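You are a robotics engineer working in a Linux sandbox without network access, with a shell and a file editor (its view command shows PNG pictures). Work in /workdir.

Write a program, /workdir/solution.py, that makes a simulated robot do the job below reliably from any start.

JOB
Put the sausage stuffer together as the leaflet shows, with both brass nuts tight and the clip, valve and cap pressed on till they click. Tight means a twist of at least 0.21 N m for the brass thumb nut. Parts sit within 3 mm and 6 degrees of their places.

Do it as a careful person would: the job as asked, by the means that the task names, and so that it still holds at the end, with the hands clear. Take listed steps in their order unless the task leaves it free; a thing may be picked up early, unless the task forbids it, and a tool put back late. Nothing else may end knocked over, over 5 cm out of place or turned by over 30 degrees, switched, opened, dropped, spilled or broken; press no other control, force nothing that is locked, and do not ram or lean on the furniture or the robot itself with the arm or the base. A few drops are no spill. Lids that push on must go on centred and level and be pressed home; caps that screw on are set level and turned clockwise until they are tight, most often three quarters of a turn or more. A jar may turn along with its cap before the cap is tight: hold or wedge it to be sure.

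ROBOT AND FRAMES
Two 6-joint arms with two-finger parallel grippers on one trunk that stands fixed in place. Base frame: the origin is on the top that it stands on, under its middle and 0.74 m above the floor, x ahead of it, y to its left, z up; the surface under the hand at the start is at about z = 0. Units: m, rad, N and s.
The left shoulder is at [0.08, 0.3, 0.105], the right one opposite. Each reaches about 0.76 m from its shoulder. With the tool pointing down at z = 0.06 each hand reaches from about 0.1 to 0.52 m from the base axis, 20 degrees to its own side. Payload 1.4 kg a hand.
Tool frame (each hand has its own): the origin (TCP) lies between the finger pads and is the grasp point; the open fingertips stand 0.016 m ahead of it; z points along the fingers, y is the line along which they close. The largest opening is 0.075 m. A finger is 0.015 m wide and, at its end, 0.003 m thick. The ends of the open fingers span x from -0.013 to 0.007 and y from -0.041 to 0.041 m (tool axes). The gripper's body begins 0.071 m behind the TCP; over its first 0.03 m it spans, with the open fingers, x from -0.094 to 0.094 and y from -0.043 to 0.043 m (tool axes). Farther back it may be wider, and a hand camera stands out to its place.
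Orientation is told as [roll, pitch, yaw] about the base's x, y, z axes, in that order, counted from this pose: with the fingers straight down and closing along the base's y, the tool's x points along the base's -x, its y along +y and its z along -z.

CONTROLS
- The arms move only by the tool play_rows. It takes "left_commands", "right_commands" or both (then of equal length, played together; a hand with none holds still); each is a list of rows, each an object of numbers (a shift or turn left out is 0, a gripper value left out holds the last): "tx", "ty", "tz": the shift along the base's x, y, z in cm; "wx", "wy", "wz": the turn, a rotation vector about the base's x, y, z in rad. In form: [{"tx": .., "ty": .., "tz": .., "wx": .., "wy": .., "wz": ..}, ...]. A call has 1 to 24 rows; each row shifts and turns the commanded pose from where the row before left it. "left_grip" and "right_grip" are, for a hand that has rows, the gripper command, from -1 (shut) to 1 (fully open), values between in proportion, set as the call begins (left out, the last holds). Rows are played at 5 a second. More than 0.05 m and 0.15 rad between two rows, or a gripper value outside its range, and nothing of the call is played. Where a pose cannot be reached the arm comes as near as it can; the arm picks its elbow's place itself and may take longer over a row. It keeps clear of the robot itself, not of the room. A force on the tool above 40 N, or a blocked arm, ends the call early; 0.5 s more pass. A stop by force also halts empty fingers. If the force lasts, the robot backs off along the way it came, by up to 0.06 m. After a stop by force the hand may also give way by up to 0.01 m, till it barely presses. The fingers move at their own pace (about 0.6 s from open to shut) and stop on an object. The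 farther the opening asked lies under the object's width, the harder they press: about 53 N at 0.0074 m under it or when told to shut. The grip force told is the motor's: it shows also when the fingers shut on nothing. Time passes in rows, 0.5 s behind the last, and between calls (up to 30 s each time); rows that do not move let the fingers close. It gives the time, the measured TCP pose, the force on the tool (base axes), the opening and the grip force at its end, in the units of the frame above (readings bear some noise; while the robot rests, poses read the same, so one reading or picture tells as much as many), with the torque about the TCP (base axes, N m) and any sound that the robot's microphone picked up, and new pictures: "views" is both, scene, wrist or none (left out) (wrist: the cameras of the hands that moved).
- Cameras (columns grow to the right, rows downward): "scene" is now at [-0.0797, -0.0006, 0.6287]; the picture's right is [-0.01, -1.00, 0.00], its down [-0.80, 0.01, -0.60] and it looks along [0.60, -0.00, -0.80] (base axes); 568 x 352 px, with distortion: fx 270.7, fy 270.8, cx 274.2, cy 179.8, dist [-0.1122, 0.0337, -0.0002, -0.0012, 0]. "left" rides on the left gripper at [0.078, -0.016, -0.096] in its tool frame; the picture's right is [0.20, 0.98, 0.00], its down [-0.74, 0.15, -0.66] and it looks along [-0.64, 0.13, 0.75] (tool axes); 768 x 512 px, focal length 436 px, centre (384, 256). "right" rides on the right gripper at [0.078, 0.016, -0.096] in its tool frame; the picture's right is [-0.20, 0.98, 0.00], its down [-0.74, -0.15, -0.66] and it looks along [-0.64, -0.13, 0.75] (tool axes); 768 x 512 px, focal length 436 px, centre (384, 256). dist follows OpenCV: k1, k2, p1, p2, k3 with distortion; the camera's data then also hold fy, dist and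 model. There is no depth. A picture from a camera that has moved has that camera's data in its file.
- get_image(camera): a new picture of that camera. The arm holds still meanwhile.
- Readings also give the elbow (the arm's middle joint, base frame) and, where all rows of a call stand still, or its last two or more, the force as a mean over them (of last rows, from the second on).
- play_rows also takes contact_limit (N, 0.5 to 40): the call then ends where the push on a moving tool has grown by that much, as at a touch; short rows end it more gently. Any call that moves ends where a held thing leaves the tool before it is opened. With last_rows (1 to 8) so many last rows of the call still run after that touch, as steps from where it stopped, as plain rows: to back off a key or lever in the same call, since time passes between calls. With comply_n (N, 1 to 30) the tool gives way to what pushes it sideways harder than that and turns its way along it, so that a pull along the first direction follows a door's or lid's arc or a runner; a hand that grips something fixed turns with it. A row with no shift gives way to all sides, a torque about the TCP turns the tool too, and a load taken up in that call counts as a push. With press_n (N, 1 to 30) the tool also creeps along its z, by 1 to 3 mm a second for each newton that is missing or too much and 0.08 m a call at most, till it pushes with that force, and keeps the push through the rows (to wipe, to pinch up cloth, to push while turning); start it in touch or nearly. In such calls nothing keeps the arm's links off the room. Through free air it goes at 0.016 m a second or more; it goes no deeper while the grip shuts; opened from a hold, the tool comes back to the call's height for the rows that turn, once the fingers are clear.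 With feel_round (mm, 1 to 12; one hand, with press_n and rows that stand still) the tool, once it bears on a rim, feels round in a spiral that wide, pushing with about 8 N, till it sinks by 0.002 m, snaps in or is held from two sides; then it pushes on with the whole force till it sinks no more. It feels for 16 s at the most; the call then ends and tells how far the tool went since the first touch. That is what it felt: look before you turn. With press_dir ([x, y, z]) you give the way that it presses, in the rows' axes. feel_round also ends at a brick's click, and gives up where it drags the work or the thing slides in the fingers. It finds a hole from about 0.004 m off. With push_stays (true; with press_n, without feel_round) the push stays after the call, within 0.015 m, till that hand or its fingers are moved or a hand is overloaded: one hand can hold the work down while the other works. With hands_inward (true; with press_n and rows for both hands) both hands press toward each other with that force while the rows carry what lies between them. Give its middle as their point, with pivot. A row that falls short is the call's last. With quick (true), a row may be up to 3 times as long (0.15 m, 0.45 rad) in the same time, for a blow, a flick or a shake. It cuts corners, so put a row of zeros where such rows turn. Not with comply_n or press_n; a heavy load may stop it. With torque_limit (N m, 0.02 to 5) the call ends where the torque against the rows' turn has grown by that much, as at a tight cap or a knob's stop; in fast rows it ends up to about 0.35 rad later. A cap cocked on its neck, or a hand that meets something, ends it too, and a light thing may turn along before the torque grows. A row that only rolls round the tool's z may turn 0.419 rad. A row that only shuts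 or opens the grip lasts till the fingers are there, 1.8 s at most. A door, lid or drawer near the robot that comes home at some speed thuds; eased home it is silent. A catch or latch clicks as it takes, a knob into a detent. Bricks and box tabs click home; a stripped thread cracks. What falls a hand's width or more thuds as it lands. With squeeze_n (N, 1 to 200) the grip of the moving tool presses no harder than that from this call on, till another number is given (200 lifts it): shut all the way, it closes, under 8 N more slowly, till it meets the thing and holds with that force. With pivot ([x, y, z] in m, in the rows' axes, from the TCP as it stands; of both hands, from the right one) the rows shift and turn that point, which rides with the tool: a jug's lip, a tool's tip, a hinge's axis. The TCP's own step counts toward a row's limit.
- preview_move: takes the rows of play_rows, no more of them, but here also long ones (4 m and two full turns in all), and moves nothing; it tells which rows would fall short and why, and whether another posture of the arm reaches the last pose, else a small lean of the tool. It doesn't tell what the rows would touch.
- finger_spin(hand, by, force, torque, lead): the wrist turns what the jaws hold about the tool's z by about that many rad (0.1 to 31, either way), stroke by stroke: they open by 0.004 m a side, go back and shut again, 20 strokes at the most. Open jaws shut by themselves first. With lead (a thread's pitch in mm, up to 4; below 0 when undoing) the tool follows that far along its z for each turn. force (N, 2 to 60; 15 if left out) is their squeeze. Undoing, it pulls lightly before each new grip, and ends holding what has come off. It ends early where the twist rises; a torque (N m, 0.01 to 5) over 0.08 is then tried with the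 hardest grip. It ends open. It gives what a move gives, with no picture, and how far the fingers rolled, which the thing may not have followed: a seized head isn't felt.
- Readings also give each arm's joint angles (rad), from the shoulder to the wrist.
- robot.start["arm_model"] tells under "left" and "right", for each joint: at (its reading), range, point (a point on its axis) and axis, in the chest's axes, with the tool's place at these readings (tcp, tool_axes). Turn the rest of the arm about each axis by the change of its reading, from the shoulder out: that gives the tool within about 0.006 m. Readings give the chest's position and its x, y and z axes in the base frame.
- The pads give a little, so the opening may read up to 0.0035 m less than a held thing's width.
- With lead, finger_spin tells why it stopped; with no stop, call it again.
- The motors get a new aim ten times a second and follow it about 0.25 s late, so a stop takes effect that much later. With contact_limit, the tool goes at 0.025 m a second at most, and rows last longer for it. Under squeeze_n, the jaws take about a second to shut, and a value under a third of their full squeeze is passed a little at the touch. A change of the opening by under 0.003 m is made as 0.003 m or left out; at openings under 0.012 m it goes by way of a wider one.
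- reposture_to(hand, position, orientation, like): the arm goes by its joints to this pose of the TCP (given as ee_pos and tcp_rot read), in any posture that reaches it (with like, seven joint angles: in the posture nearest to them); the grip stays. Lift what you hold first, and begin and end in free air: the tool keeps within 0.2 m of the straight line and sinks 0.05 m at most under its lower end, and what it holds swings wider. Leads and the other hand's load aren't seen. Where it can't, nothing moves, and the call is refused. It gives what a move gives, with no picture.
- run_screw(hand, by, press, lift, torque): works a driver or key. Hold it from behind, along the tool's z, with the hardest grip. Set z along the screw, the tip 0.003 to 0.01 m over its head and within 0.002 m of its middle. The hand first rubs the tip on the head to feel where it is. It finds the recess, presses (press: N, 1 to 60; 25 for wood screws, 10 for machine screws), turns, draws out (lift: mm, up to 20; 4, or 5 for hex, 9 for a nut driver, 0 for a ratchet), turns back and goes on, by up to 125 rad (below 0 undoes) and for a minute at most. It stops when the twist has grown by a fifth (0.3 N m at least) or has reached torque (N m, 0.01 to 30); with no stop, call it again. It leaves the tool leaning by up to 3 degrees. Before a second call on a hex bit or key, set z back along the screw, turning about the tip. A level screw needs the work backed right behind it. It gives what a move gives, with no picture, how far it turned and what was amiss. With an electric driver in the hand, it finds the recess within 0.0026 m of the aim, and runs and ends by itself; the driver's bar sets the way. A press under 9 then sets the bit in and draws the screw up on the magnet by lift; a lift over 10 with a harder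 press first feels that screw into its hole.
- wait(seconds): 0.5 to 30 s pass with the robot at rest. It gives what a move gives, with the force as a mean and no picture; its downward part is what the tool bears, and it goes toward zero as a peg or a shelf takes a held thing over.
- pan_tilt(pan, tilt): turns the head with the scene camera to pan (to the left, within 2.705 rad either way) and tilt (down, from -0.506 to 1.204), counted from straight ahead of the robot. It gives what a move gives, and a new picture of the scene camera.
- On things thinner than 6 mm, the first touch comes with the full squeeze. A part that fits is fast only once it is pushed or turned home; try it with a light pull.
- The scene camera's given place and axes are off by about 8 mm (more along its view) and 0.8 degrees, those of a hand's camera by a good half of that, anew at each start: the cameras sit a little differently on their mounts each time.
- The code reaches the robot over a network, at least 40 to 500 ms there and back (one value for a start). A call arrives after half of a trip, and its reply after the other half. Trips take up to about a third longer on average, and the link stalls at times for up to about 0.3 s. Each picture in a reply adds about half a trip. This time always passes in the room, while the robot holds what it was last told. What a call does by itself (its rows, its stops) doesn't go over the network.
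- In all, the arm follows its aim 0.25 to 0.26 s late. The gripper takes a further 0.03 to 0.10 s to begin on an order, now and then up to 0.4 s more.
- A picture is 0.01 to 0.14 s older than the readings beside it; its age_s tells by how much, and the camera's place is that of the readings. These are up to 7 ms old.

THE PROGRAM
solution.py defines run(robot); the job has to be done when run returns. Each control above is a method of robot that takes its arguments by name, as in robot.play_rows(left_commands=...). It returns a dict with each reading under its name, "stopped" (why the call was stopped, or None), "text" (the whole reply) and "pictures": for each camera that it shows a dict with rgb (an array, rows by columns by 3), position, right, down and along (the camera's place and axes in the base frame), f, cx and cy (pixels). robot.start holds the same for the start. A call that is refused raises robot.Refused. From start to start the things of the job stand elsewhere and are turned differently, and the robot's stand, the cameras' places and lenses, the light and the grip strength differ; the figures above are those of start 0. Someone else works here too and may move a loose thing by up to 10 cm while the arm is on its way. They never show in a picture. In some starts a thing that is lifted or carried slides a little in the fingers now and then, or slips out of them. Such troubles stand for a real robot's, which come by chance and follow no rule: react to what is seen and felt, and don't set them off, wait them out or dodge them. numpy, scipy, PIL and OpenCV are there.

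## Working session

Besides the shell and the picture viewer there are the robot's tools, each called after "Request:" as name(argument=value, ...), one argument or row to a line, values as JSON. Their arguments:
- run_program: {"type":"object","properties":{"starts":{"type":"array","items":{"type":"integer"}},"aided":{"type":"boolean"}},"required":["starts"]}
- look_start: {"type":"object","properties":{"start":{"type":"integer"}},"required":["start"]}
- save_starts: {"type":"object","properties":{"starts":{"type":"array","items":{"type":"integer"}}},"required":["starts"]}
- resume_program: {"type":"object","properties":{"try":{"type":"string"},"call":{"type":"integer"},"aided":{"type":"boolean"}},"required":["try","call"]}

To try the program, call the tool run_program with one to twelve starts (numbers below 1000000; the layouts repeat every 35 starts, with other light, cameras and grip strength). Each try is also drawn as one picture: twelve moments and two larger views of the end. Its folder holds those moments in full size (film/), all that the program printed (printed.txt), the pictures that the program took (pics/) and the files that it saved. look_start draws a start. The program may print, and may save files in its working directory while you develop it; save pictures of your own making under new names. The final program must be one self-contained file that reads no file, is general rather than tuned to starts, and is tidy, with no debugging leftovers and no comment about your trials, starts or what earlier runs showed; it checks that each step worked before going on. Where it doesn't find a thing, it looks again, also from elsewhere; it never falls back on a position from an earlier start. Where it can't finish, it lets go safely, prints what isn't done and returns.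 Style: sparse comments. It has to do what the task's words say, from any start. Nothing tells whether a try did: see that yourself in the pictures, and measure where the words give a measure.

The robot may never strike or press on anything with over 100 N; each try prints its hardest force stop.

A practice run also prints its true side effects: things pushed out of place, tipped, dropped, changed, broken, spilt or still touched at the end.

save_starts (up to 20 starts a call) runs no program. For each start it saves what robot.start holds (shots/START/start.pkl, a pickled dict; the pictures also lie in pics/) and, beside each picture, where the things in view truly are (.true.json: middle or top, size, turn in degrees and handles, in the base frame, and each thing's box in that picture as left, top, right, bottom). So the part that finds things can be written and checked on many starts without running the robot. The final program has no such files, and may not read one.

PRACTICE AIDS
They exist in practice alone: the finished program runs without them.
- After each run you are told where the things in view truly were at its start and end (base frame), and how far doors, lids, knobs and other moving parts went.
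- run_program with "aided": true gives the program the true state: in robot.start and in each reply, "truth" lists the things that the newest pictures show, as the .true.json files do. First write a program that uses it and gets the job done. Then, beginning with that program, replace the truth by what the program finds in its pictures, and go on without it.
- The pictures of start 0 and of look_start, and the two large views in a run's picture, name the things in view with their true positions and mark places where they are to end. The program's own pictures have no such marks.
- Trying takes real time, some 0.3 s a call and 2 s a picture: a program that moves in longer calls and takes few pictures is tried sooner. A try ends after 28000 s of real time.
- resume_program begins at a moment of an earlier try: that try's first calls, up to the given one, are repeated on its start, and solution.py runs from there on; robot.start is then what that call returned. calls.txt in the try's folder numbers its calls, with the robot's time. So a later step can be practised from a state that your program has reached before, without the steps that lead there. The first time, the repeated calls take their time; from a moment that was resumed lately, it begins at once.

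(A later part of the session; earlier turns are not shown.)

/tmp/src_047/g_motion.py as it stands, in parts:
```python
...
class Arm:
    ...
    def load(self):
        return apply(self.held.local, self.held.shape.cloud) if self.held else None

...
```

View /workdir/runs/049_start514/film.png

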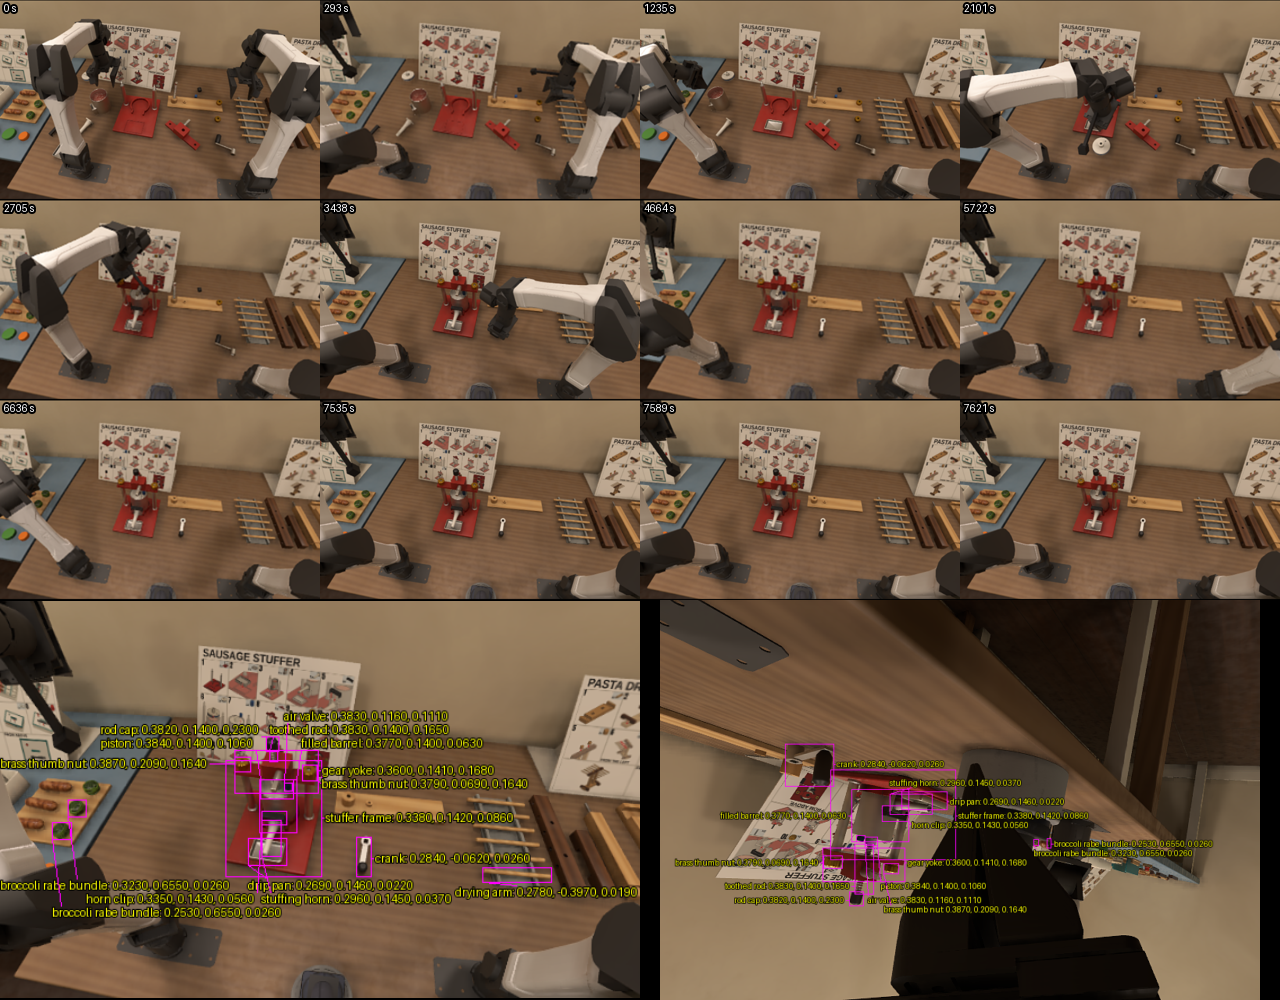

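View /workdir/runs/049_start512/film.png

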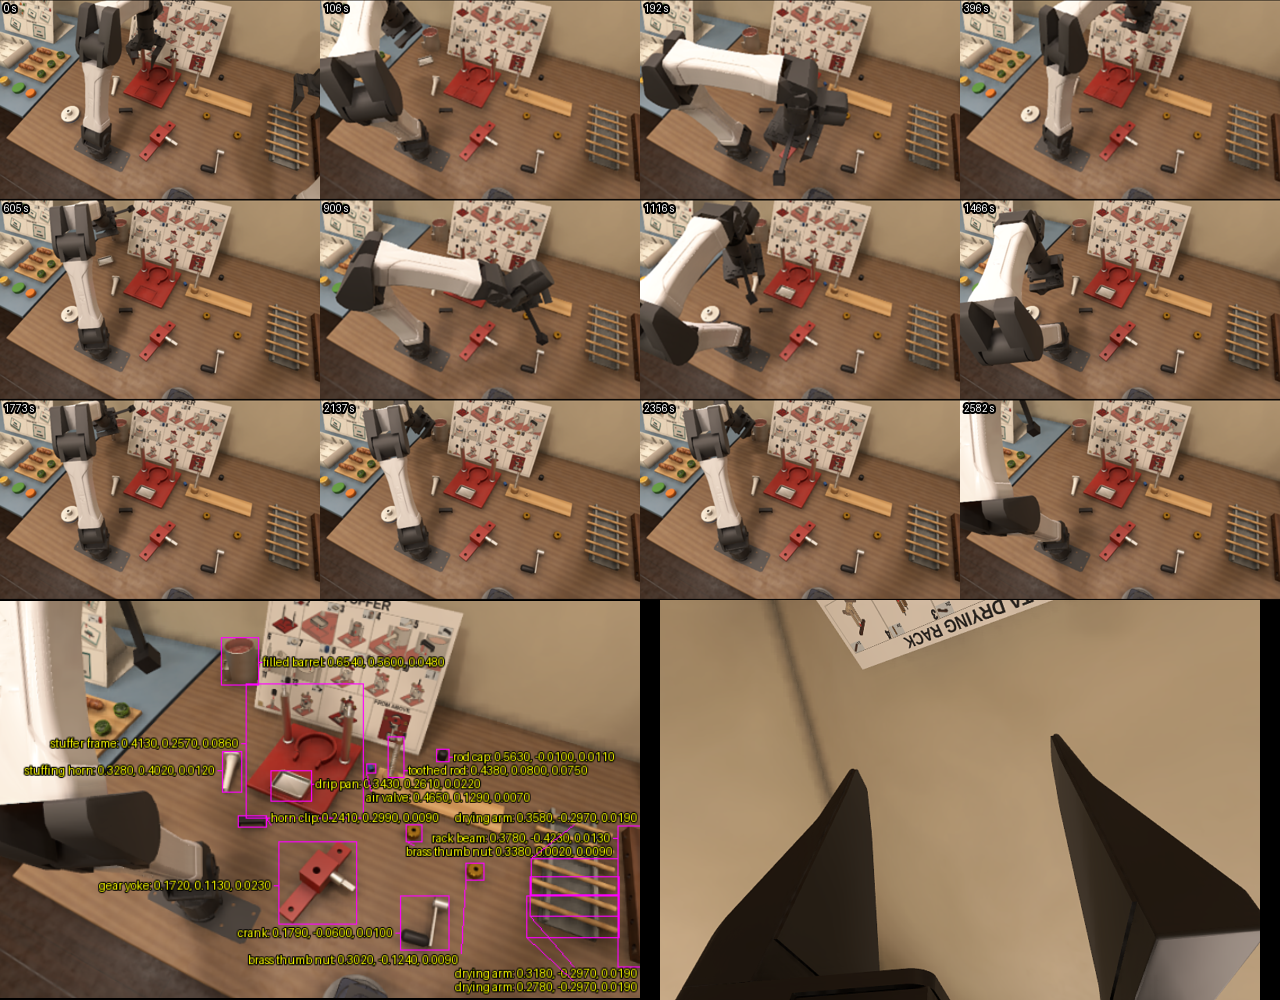

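```bash
cd /workdir; grep -n "def crank_shape" -A16 src/b_shapes.py; python3 - <<'E'
import glob,os,json,numpy as np
d='runs/049_start514'
calls=[l.split() for l in open(d+'/calls.txt')]
g=[(int(c[0]),float(c[1])) for c in calls if c[3]=='get_image']
fs=sorted(glob.glob(d+'/pics/*.png'),key=lambda f:int(os.path.basename(f).split('_')[0]))
print(len(g),len(fs))
fs=fs[len(fs)-len(g):]
for (c,t),f in zip(g,fs):
    if 3330<t<3620 or t>7380:
        j=json.load(open(f[:-4]+'.json')); print(c,t,os.path.basename(f),np.round(j['position'],2),end=' | ')
E
tail -60 runs/049_start514/calls.txt | awk '{printf "%s:%s:%s  ", $1,$2,substr($4,1,4)}'
```

```text
111:def crank_shape():
112-    socket = [[(5.2 * x, y, 5.2 * z) for x, z in ((1, -1), (1, 1), (-1, 1), (-1, -1))] for y in (0, -22)]
113-    grip = [(0, 19.8), (5.4, 19.8), (10.3, 27.2), (10.3, 60.6), (5.85, 65), (0, 65)]
114-    return Shape([(STEEL, lathe([(0, 0), (11, 0), (11, 22), (0, 22)], R=FRONT)), (HOLE, np.array(socket)),
115-                  (STEEL, box(8, 77.7, -19.8, -15.7, -6.4, 6.4)), (BLACK, lathe(grip, at=(70, 0, 0), R=FRONT))],
116-                 rests=(UPRIGHT, ry(np.pi)), glare=0.4, key=(BLACK, (70, -43, 0)),
117-                 sites=[Site((33, -17.7, 0), EY, 4.2, 12, 6.4), Site((70, -43, 0), EX, 20.6, 14, 0, 2),
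118-                        Site((70, -40.3, 0), EY, 49.3, 4, 4, 4.5)])
119-
120-
121-def rod_shape():
122-    profile = [(0, 0), (4.5, 0), (4.5, 21), (5.8, 24), (5.8, 115), (6, 116), (6, 129, 1), (0, 129)]
123-    return Shape([(STEEL, lathe(profile, n=20))], ALL_ROUND, (ON_SIDE,), [Site((0, 0, 120), EX, 12, 0, 8)], glare=0.4,
124-                 rough=[EX])
125-
126-
127-def board_shape():
746 749
1792 3334.7 1857_right.png [ 0.41 -0.15  0.09] | 1799 3349.1 1864_right.png [0.32 0.12 0.36] | 1805 3356.8 1870_right.png [0.32 0.12 0.36] | 1806 3357.4 1871_left.png [0.31 0.39 0.27] | 1809 3360.5 1874_right.png [0.31 0.11 0.35] | 1810 3361.1 1875_left.png [0.31 0.39 0.27] | 1812 3363.0 1877_right.png [0.31 0.11 0.35] | 1813 3363.6 1878_left.png [0.31 0.39 0.27] | 1815 3366.7 1880_right.png [0.31 0.11 0.35] | 1816 3367.4 1881_left.png [0.31 0.39 0.27] | 1823 3376.5 1888_right.png [0.31 0.11 0.34] | 1824 3377.2 1889_left.png [0.31 0.39 0.27] | 1826 3379.2 1891_right.png [0.31 0.11 0.34] | 1827 3379.8 1892_left.png [0.31 0.39 0.27] | 1833 3387.2 1898_right.png [0.3  0.11 0.33] | 1834 3387.9 1899_left.png [0.31 0.39 0.27] | 1837 3392.8 1902_right.png [0.27 0.11 0.35] | 1838 3393.5 1903_left.png [0.31 0.39 0.27] | 1839 3393.9 1904_scene.png [-0.08  0.01  0.63] | 1849 3411.6 1914_right.png [ 0.17 -0.32  0.19] | 1851 3414.7 1916_right.png [ 0.17 -0.31  0.15] | 1856 3421.8 1921_right.png [ 0.17 -0.32  0.15] | 1861 3428.7 1926_right.png [ 0.33 -0.13  0.14] | 1866 3437.7 1931_right.png [ 0.33 -0.13  0.16] | 1867 3438.2 1932_scene.png [-0.08  0.01  0.63] | 1874 3451.1 1939_right.png [0.15 0.02 0.14] | 1876 3454.1 1941_right.png [0.17 0.01 0.09] | 1882 3462.7 1947_right.png [0.18 0.   0.1 ] | 1887 3467.2 1952_right.png [ 0.15 -0.    0.16] | 1889 3471.4 1954_scene.png [-0.08  0.01  0.63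] | 1894 3478.7 1959_right.png [ 0.2  -0.23  0.16] | 1899 3486.8 1964_right.png [0.22 0.07 0.28] | 1908 3506.0 1973_left.png [0.48 0.38 0.11] | 1915 3524.2 1980_left.png [0.09 0.14 0.12] | 1921 3541.3 1986_left.png [0.5  0.23 0.27] | 1927 3554.2 1992_left.png [ 0.17 -0.11  0.27] | 1937 3574.1 2002_right.png [ 0.42 -0.17  0.26] | 1946 3590.3 2011_left.png [0.19 0.47 0.11] | 1955 3606.8 2020_right.png [ 0.32 -0.31  0.09] | 3905 7381.4 3980_left.png [0.38 0.49 0.27] | 3910 7391.6 3985_left.png [0.46 0.5  0.07] | 3916 7408.7 3991_left.png [ 0.39 -0.14  0.12] | 3926 7428.1 4001_right.png [ 0.25 -0.43  0.11] | 3932 7443.2 4007_right.png [ 0.49 -0.15  0.13] | 3938 7457.1 4013_right.png [ 0.4  -0.66  0.1 ] | 3947 7471.3 4022_left.png [0.42 0.61 0.27] | 3952 7477.0 4027_left.png [0.54 0.6  0.16] | 3961 7492.2 4036_right.png [ 0.24 -0.33  0.13] | 3969 7524.0 4044_right.png [-0.18 -0.25  0.08] | 3970 7535.0 4045_scene.png [-0.08  0.01  0.63] | 3971 7545.9 4046_scene.png [-0.08  0.01  0.63] | 3972 7556.6 4047_scene.png [-0.08  0.01  0.63] | 3973 7567.5 4048_scene.png [-0.08  0.01  0.63] | 3974 7578.5 4049_scene.png [-0.08  0.01  0.63] | 3975 7589.2 4050_scene.png [-0.08  0.01  0.63] | 3976 7599.9 4051_scene.png [-0.08  0.01  0.63] | 3977 7610.2 4052_scene.png [-0.08  0.01  0.63] | 3978 7620.4 4053_scene.png [-0.08  0.01  0.63] | 3919:7419.2:play  3920:7420.1:repo  3921:7421.8:play  3922:7422.1:prev  3923:7425.3:play  3924:7426.2:repo  3925:7427.9:play  3926:7428.1:get_  3927:7432.2:prev  3928:7437.7:play  3929:7439.8:play  3930:7440.7:repo  3931:7443.1:play  3932:7443.2:get_  3933:7447.2:prev  3934:7452.8:play  3935:7454.3:play  3936:7455.2:repo  3937:7456.9:play  3938:7457.1:get_  3939:7458.6:prev  3940:7462.0:play  3941:7462.9:repo  3942:7464.7:play  3943:7464.9:prev  3944:7468.5:play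  3945:7469.4:repo  3946:7471.1:play  3947:7471.3:get_  3948:7472.7:prev  3949:7474.2:play  3950:7475.1:repo  3951:7476.8:play  3952:7477.0:get_  3953:7477.7:prev  3954:7482.0:play  3955:7482.9:repo  3956:7484.7:play  3957:7485.0:prev  3958:7489.4:play  3959:7490.3:repo  3960:7492.0:play  3961:7492.2:get_  3962:7499.8:prev  3963:7505.5:play  3964:7511.0:play  3965:7516.5:play  3966:7521.2:play  3967:7522.1:repo  3968:7523.8:play  3969:7524.0:get_  3970:7535.0:get_  3971:7545.9:get_  3972:7556.6:get_  3973:7567.5:get_  3974:7578.5:get_  3975:7589.2:get_  3976:7599.9:get_  3977:7610.2:get_  3978:7620.4:get_  
```

```bash
cd /workdir && cat dev/feas.py; cat src/d_arm.py | sed -n 1,118p
```

```text
exec(open('/workdir/dev/offline.py').read())
for st in map(int,sys.argv[1:]):
    if st==28: continue
    w=setup(st); out=[]; t0=time.time()
    for s in leaflet_steps(w):
        w.daring=0; b=s.body; txt=s.name.split()[-1][:4]; t1=time.time()
        if not b.known: txt+='?'
        else:
          for hop in range(4):
            m=plan_move(w,b,s.seat,s.rise)
            while m is None and w.daring<0.0029:
                w.dare(); txt+='!'; m=plan_move(w,b,s.seat,s.rise)
            if m is None: txt+=':FAIL'; break
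            txt+=':'+('' if m.body is b else m.body.kind+'-')+m.hold.arm.name[0].upper()+'%d'%(np.degrees(np.arccos(-m.hold.tool[2,2]))+.5)
            if m.stopover is None:
                g=w.clearance(m.hold.arm,(all_alike(b,s.seat)@inv(m.hold.turn)@m.hold.turn@m.hold.tool),m.hold.site.width*MM+RELEASE,ignore=[b],others=[forward(-m.hold.arm.side,PARKED)],taper=30).max()/MM
                txt+='(%.1f)'%g if g<2 else ''
                break
            m.body.set_down(m.stopover[0],1,1); txt+='>'
        if time.time()-t1>8: txt+='(%ds)'%(time.time()-t1)
        out.append(txt); b.put(Guess(s.seat),spread(1,1),s.parent); b.known=b.fitted=True
    print(st,' '.join(out),'%.0fs'%(time.time()-t0),flush=True)


# ---------------------------------------------------------------- the arms' geometry

LOW = np.array([-2.583, -1.536, 0.38, -1.536, 0.035, -2.059])
HIGH = np.array([3.019, 2.059, 3.054, 1.536, 3.107, 2.059])
STRETCH = np.array([0, 0, 0.1, 0, 0, 0])
LINKS = np.array([[0.02, 0, 0], [0, 0, 0.264], [-0.06, 0, 0.245], [0, 0, 0.0741], [0, 0, 0], [0.044, 0, 0.1662]])
FULL_OPENING = 0.075
# Cross-sections of a finger: z, back and front x, inner and outer offset from the pad (mm)
FINGER = np.array([(-59, -65.8, 8.9, 2.3, 24.6), (-13.8, -27.4, 8.1, 0, 6.4), (11.5, -9.7, 7.6, 0, 2.2),
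                   (14, -3.1, 7.1, -0.5, 1.8)])
FINGER_BULK = np.array([(-59, -94, 8.9, 2.3, 24.6), (-50, -94, 8.7, 1.8, 21), (-44, -71, 8.6, 1.5, 18.6),
                        (-34, -51, 8.4, 1, 14.5), (-13.8, -28, 8.1, 0, 6.4), (10, -13, 7.5, 0, 3.2),
                        (16, -8, 7, 0, 3)])


def shoulder(side):
    return np.array([0.06, 0.3 * side, 0.105])


def chain(side, q):
    """The joints' points (the last is the TCP), their axes and the tool's pose."""
    turns = (rz(-side * q[..., 0]), ry(q[..., 1]), ry(q[..., 2]), ry(q[..., 3]),
             rx(-side * (q[..., 4] - np.pi / 2)), rz(-side * q[..., 5]))
    R, points, axes = np.eye(3), [shoulder(side) + 0 * q[..., :1]], []
    for turn, link, axis in zip(turns, LINKS, (-side * EZ, EY, EY, EY, -side * EX, -side * EZ)):
        R = R @ turn
        axes.append(R @ axis)
        points.append(points[-1] + R @ link)
    return np.stack(points, -2), np.stack(axes, -2), pose(points[-1], R)


def forward(side, q):
    return chain(side, q)[2]


def inverse(side, T):
    """Joint angles for tool poses; out of reach, the elbow lies beyond its limits."""
    w = T[..., :3, 3] - T[..., :3, :3] @ LINKS[5] - shoulder(side)
    heading = np.arctan2(w[..., 1], w[..., 0])
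    M = rz(-heading) @ T[..., :3, :3]
    pitch = np.arctan2(M[..., 0, 2], M[..., 2, 2]) % (2 * np.pi)
    u = norm(w[..., :2]) - LINKS[0, 0] - LINKS[3, 2] * np.sin(pitch)
    v = w[..., 2] - LINKS[3, 2] * np.cos(pitch)
    upper, fore = norm(LINKS[1:3])
    cosine = (u * u + v * v - upper ** 2 - fore ** 2) / (2 * upper * fore)
    bend = np.arccos(np.clip(cosine, -1, 1)) - np.sqrt(2 * np.maximum(cosine - 1, 0))
    lift = np.arctan2(u, v) - np.arctan2(fore * np.sin(bend), upper + fore * cosine)
    elbow = bend + np.arctan2(-LINKS[2, 0], LINKS[2, 2])
    return np.stack([-side * heading, lift, elbow, pitch - lift - elbow,
                     np.pi / 2 + side * np.arcsin(np.clip(M[..., 1, 2], -1, 1)),
                     -side * np.arctan2(M[..., 1, 0], M[..., 1, 1])], -1)


def gravity_torques(points, axes):
    middles = (points[1:6] + points[2:7]) / 2
    moments = np.cross(middles[None] - points[:6, None], -9.81 * EZ) * np.array([1.47, 0.98, 0.47, 0.4, 0.6])[:, None]
    return (np.einsum('jkc,jc->jk', moments, axes) * np.triu(np.ones((6, 5)), -1)).sum(1)


def finger_lofts(opening, sections=FINGER):
    lofts = []
    for s in (-1, 1):
        pad = opening / MM / 2
        rings = [[(front, s * (pad + inner), z), (front, s * (pad + outer), z),
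                  (back, s * (pad + 0.4 * inner + 0.6 * outer), z), (back, s * (pad + inner), z)][::s]
                 for z, back, front, inner, outer in sections]
        lofts.append((BLACK, np.array(rings + [[np.mean(rings[-1], 0)] * 4])))
    return lofts


HAND_BODY = [(BLACK, box(-70, 10, -62, 62, -77, -54)), (BLACK, box(-94, -15, -43, 43, -101, -71)),
             (BLACK, lathe([(0, -200), (32, -200), (32, -77), (0, -77)], at=(-44, 0, 0), n=12))]


@functools.lru_cache(200)
def hand_mesh(opening_mm):
    return Mesh(finger_lofts(opening_mm * MM) + HAND_BODY)


@functools.lru_cache(200)
def hand_balls(opening_mm):
    """Balls (centre, radius) that cover a hand and its camera; they are finest at the fingertips."""
    fingers = Mesh(finger_lofts(opening_mm * MM, FINGER_BULK))
    fine, coarse = fingers.surface(3.5 * MM)[0], fingers.surface(9 * MM)[0]
    groups = [(fine[fine[:, 2] > -0.012], 0), (coarse[coarse[:, 2] <= -0.012], 2 * MM),
              (Mesh(HAND_BODY).surface(20 * MM)[0], 7 * MM),
              ([(x, y, -0.1) for x in (0.02, 0.05, 0.078) for y in (-0.016, 0.016)], 20 * MM)]
    return np.concatenate([np.c_[p, np.full(len(p), r)] for p, r in groups])


def link_balls(side, q):
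    points = chain(side, q)[0]
    forearm = points[..., 2, :] + (rz(-side * q[..., 0]) @ ry(q[..., 1] + q[..., 2]))[..., 0] * LINKS[2, 0]
    spans = ((points[..., 1, :], points[..., 2, :], 0.05), (forearm, points[..., 3, :], 0.042),
             (points[..., 3, :], points[..., 4, :], 0.042))
    return np.stack([np.concatenate([a + (b - a) * t, r + 0 * a[..., :1]], -1)
                     for a, b, r in spans for t in np.linspace(0, 1, 6)], -2)


def guard_gap(side, q, hand, links):
    """How far a hand and its arm are from the bases, the upper arm and the mast, which the robot guards."""
    def from_rod(balls, a, b, radius):
        offsets, along = balls[..., :3] - a, b - a
        share = np.clip((offsets * along).sum(-1, keepdims=True) / norm(along)[..., None] ** 2, 0, 1)
        return (norm(offsets - share * along) - balls[..., 3]).min(-1) - radius

    both, points = np.concatenate([hand, links], -2), chain(side, q)[0][..., None, :]
    return np.min([from_rod(hand, shoulder(side) - 0.2 * EZ, shoulder(side) - 0.06 * EZ, 0.08),
                   from_rod(both, shoulder(-side) - 0.2 * EZ, shoulder(-side) - 0.06 * EZ, 0.08),
                   from_rod(hand, points[..., 1, :, :], points[..., 2, :, :], 0.051),
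                   from_rod(both, -0.013 * EX, -0.013 * EX + EZ, 0.037)], 0)


def placed_balls(T, balls):
    centres = balls[:, :3] @ np.swapaxes(T[..., :3, :3], -1, -2) + T[..., None, :3, 3]
    return np.concatenate([centres, np.broadcast_to(balls[:, 3:], centres[..., :1].shape)], -1)
```

```bash
cd /workdir; ls; wc -l src/*.py solution.py; ls runs 2>/dev/null | tail
```

```text
build.py
dev
pics
runs
shots
solution.py
src
start0
tab.py
   241 src/a_geometry.py
   153 src/b_shapes.py
   118 src/d_arm.py
   159 src/e_filter.py
   381 src/f_vision.py
   195 src/g_motion.py
   336 src/h_world.py
   269 src/i_find.py
   367 src/j_plan.py
    96 src/k_steps.py
   523 src/m_handle.py
   287 src/n_job.py
  3092 solution.py
  6217 total
049_start495
049_start497
049_start499
049_start500
049_start502
049_start512
049_start513
049_start514
049_start515
049_start520
```

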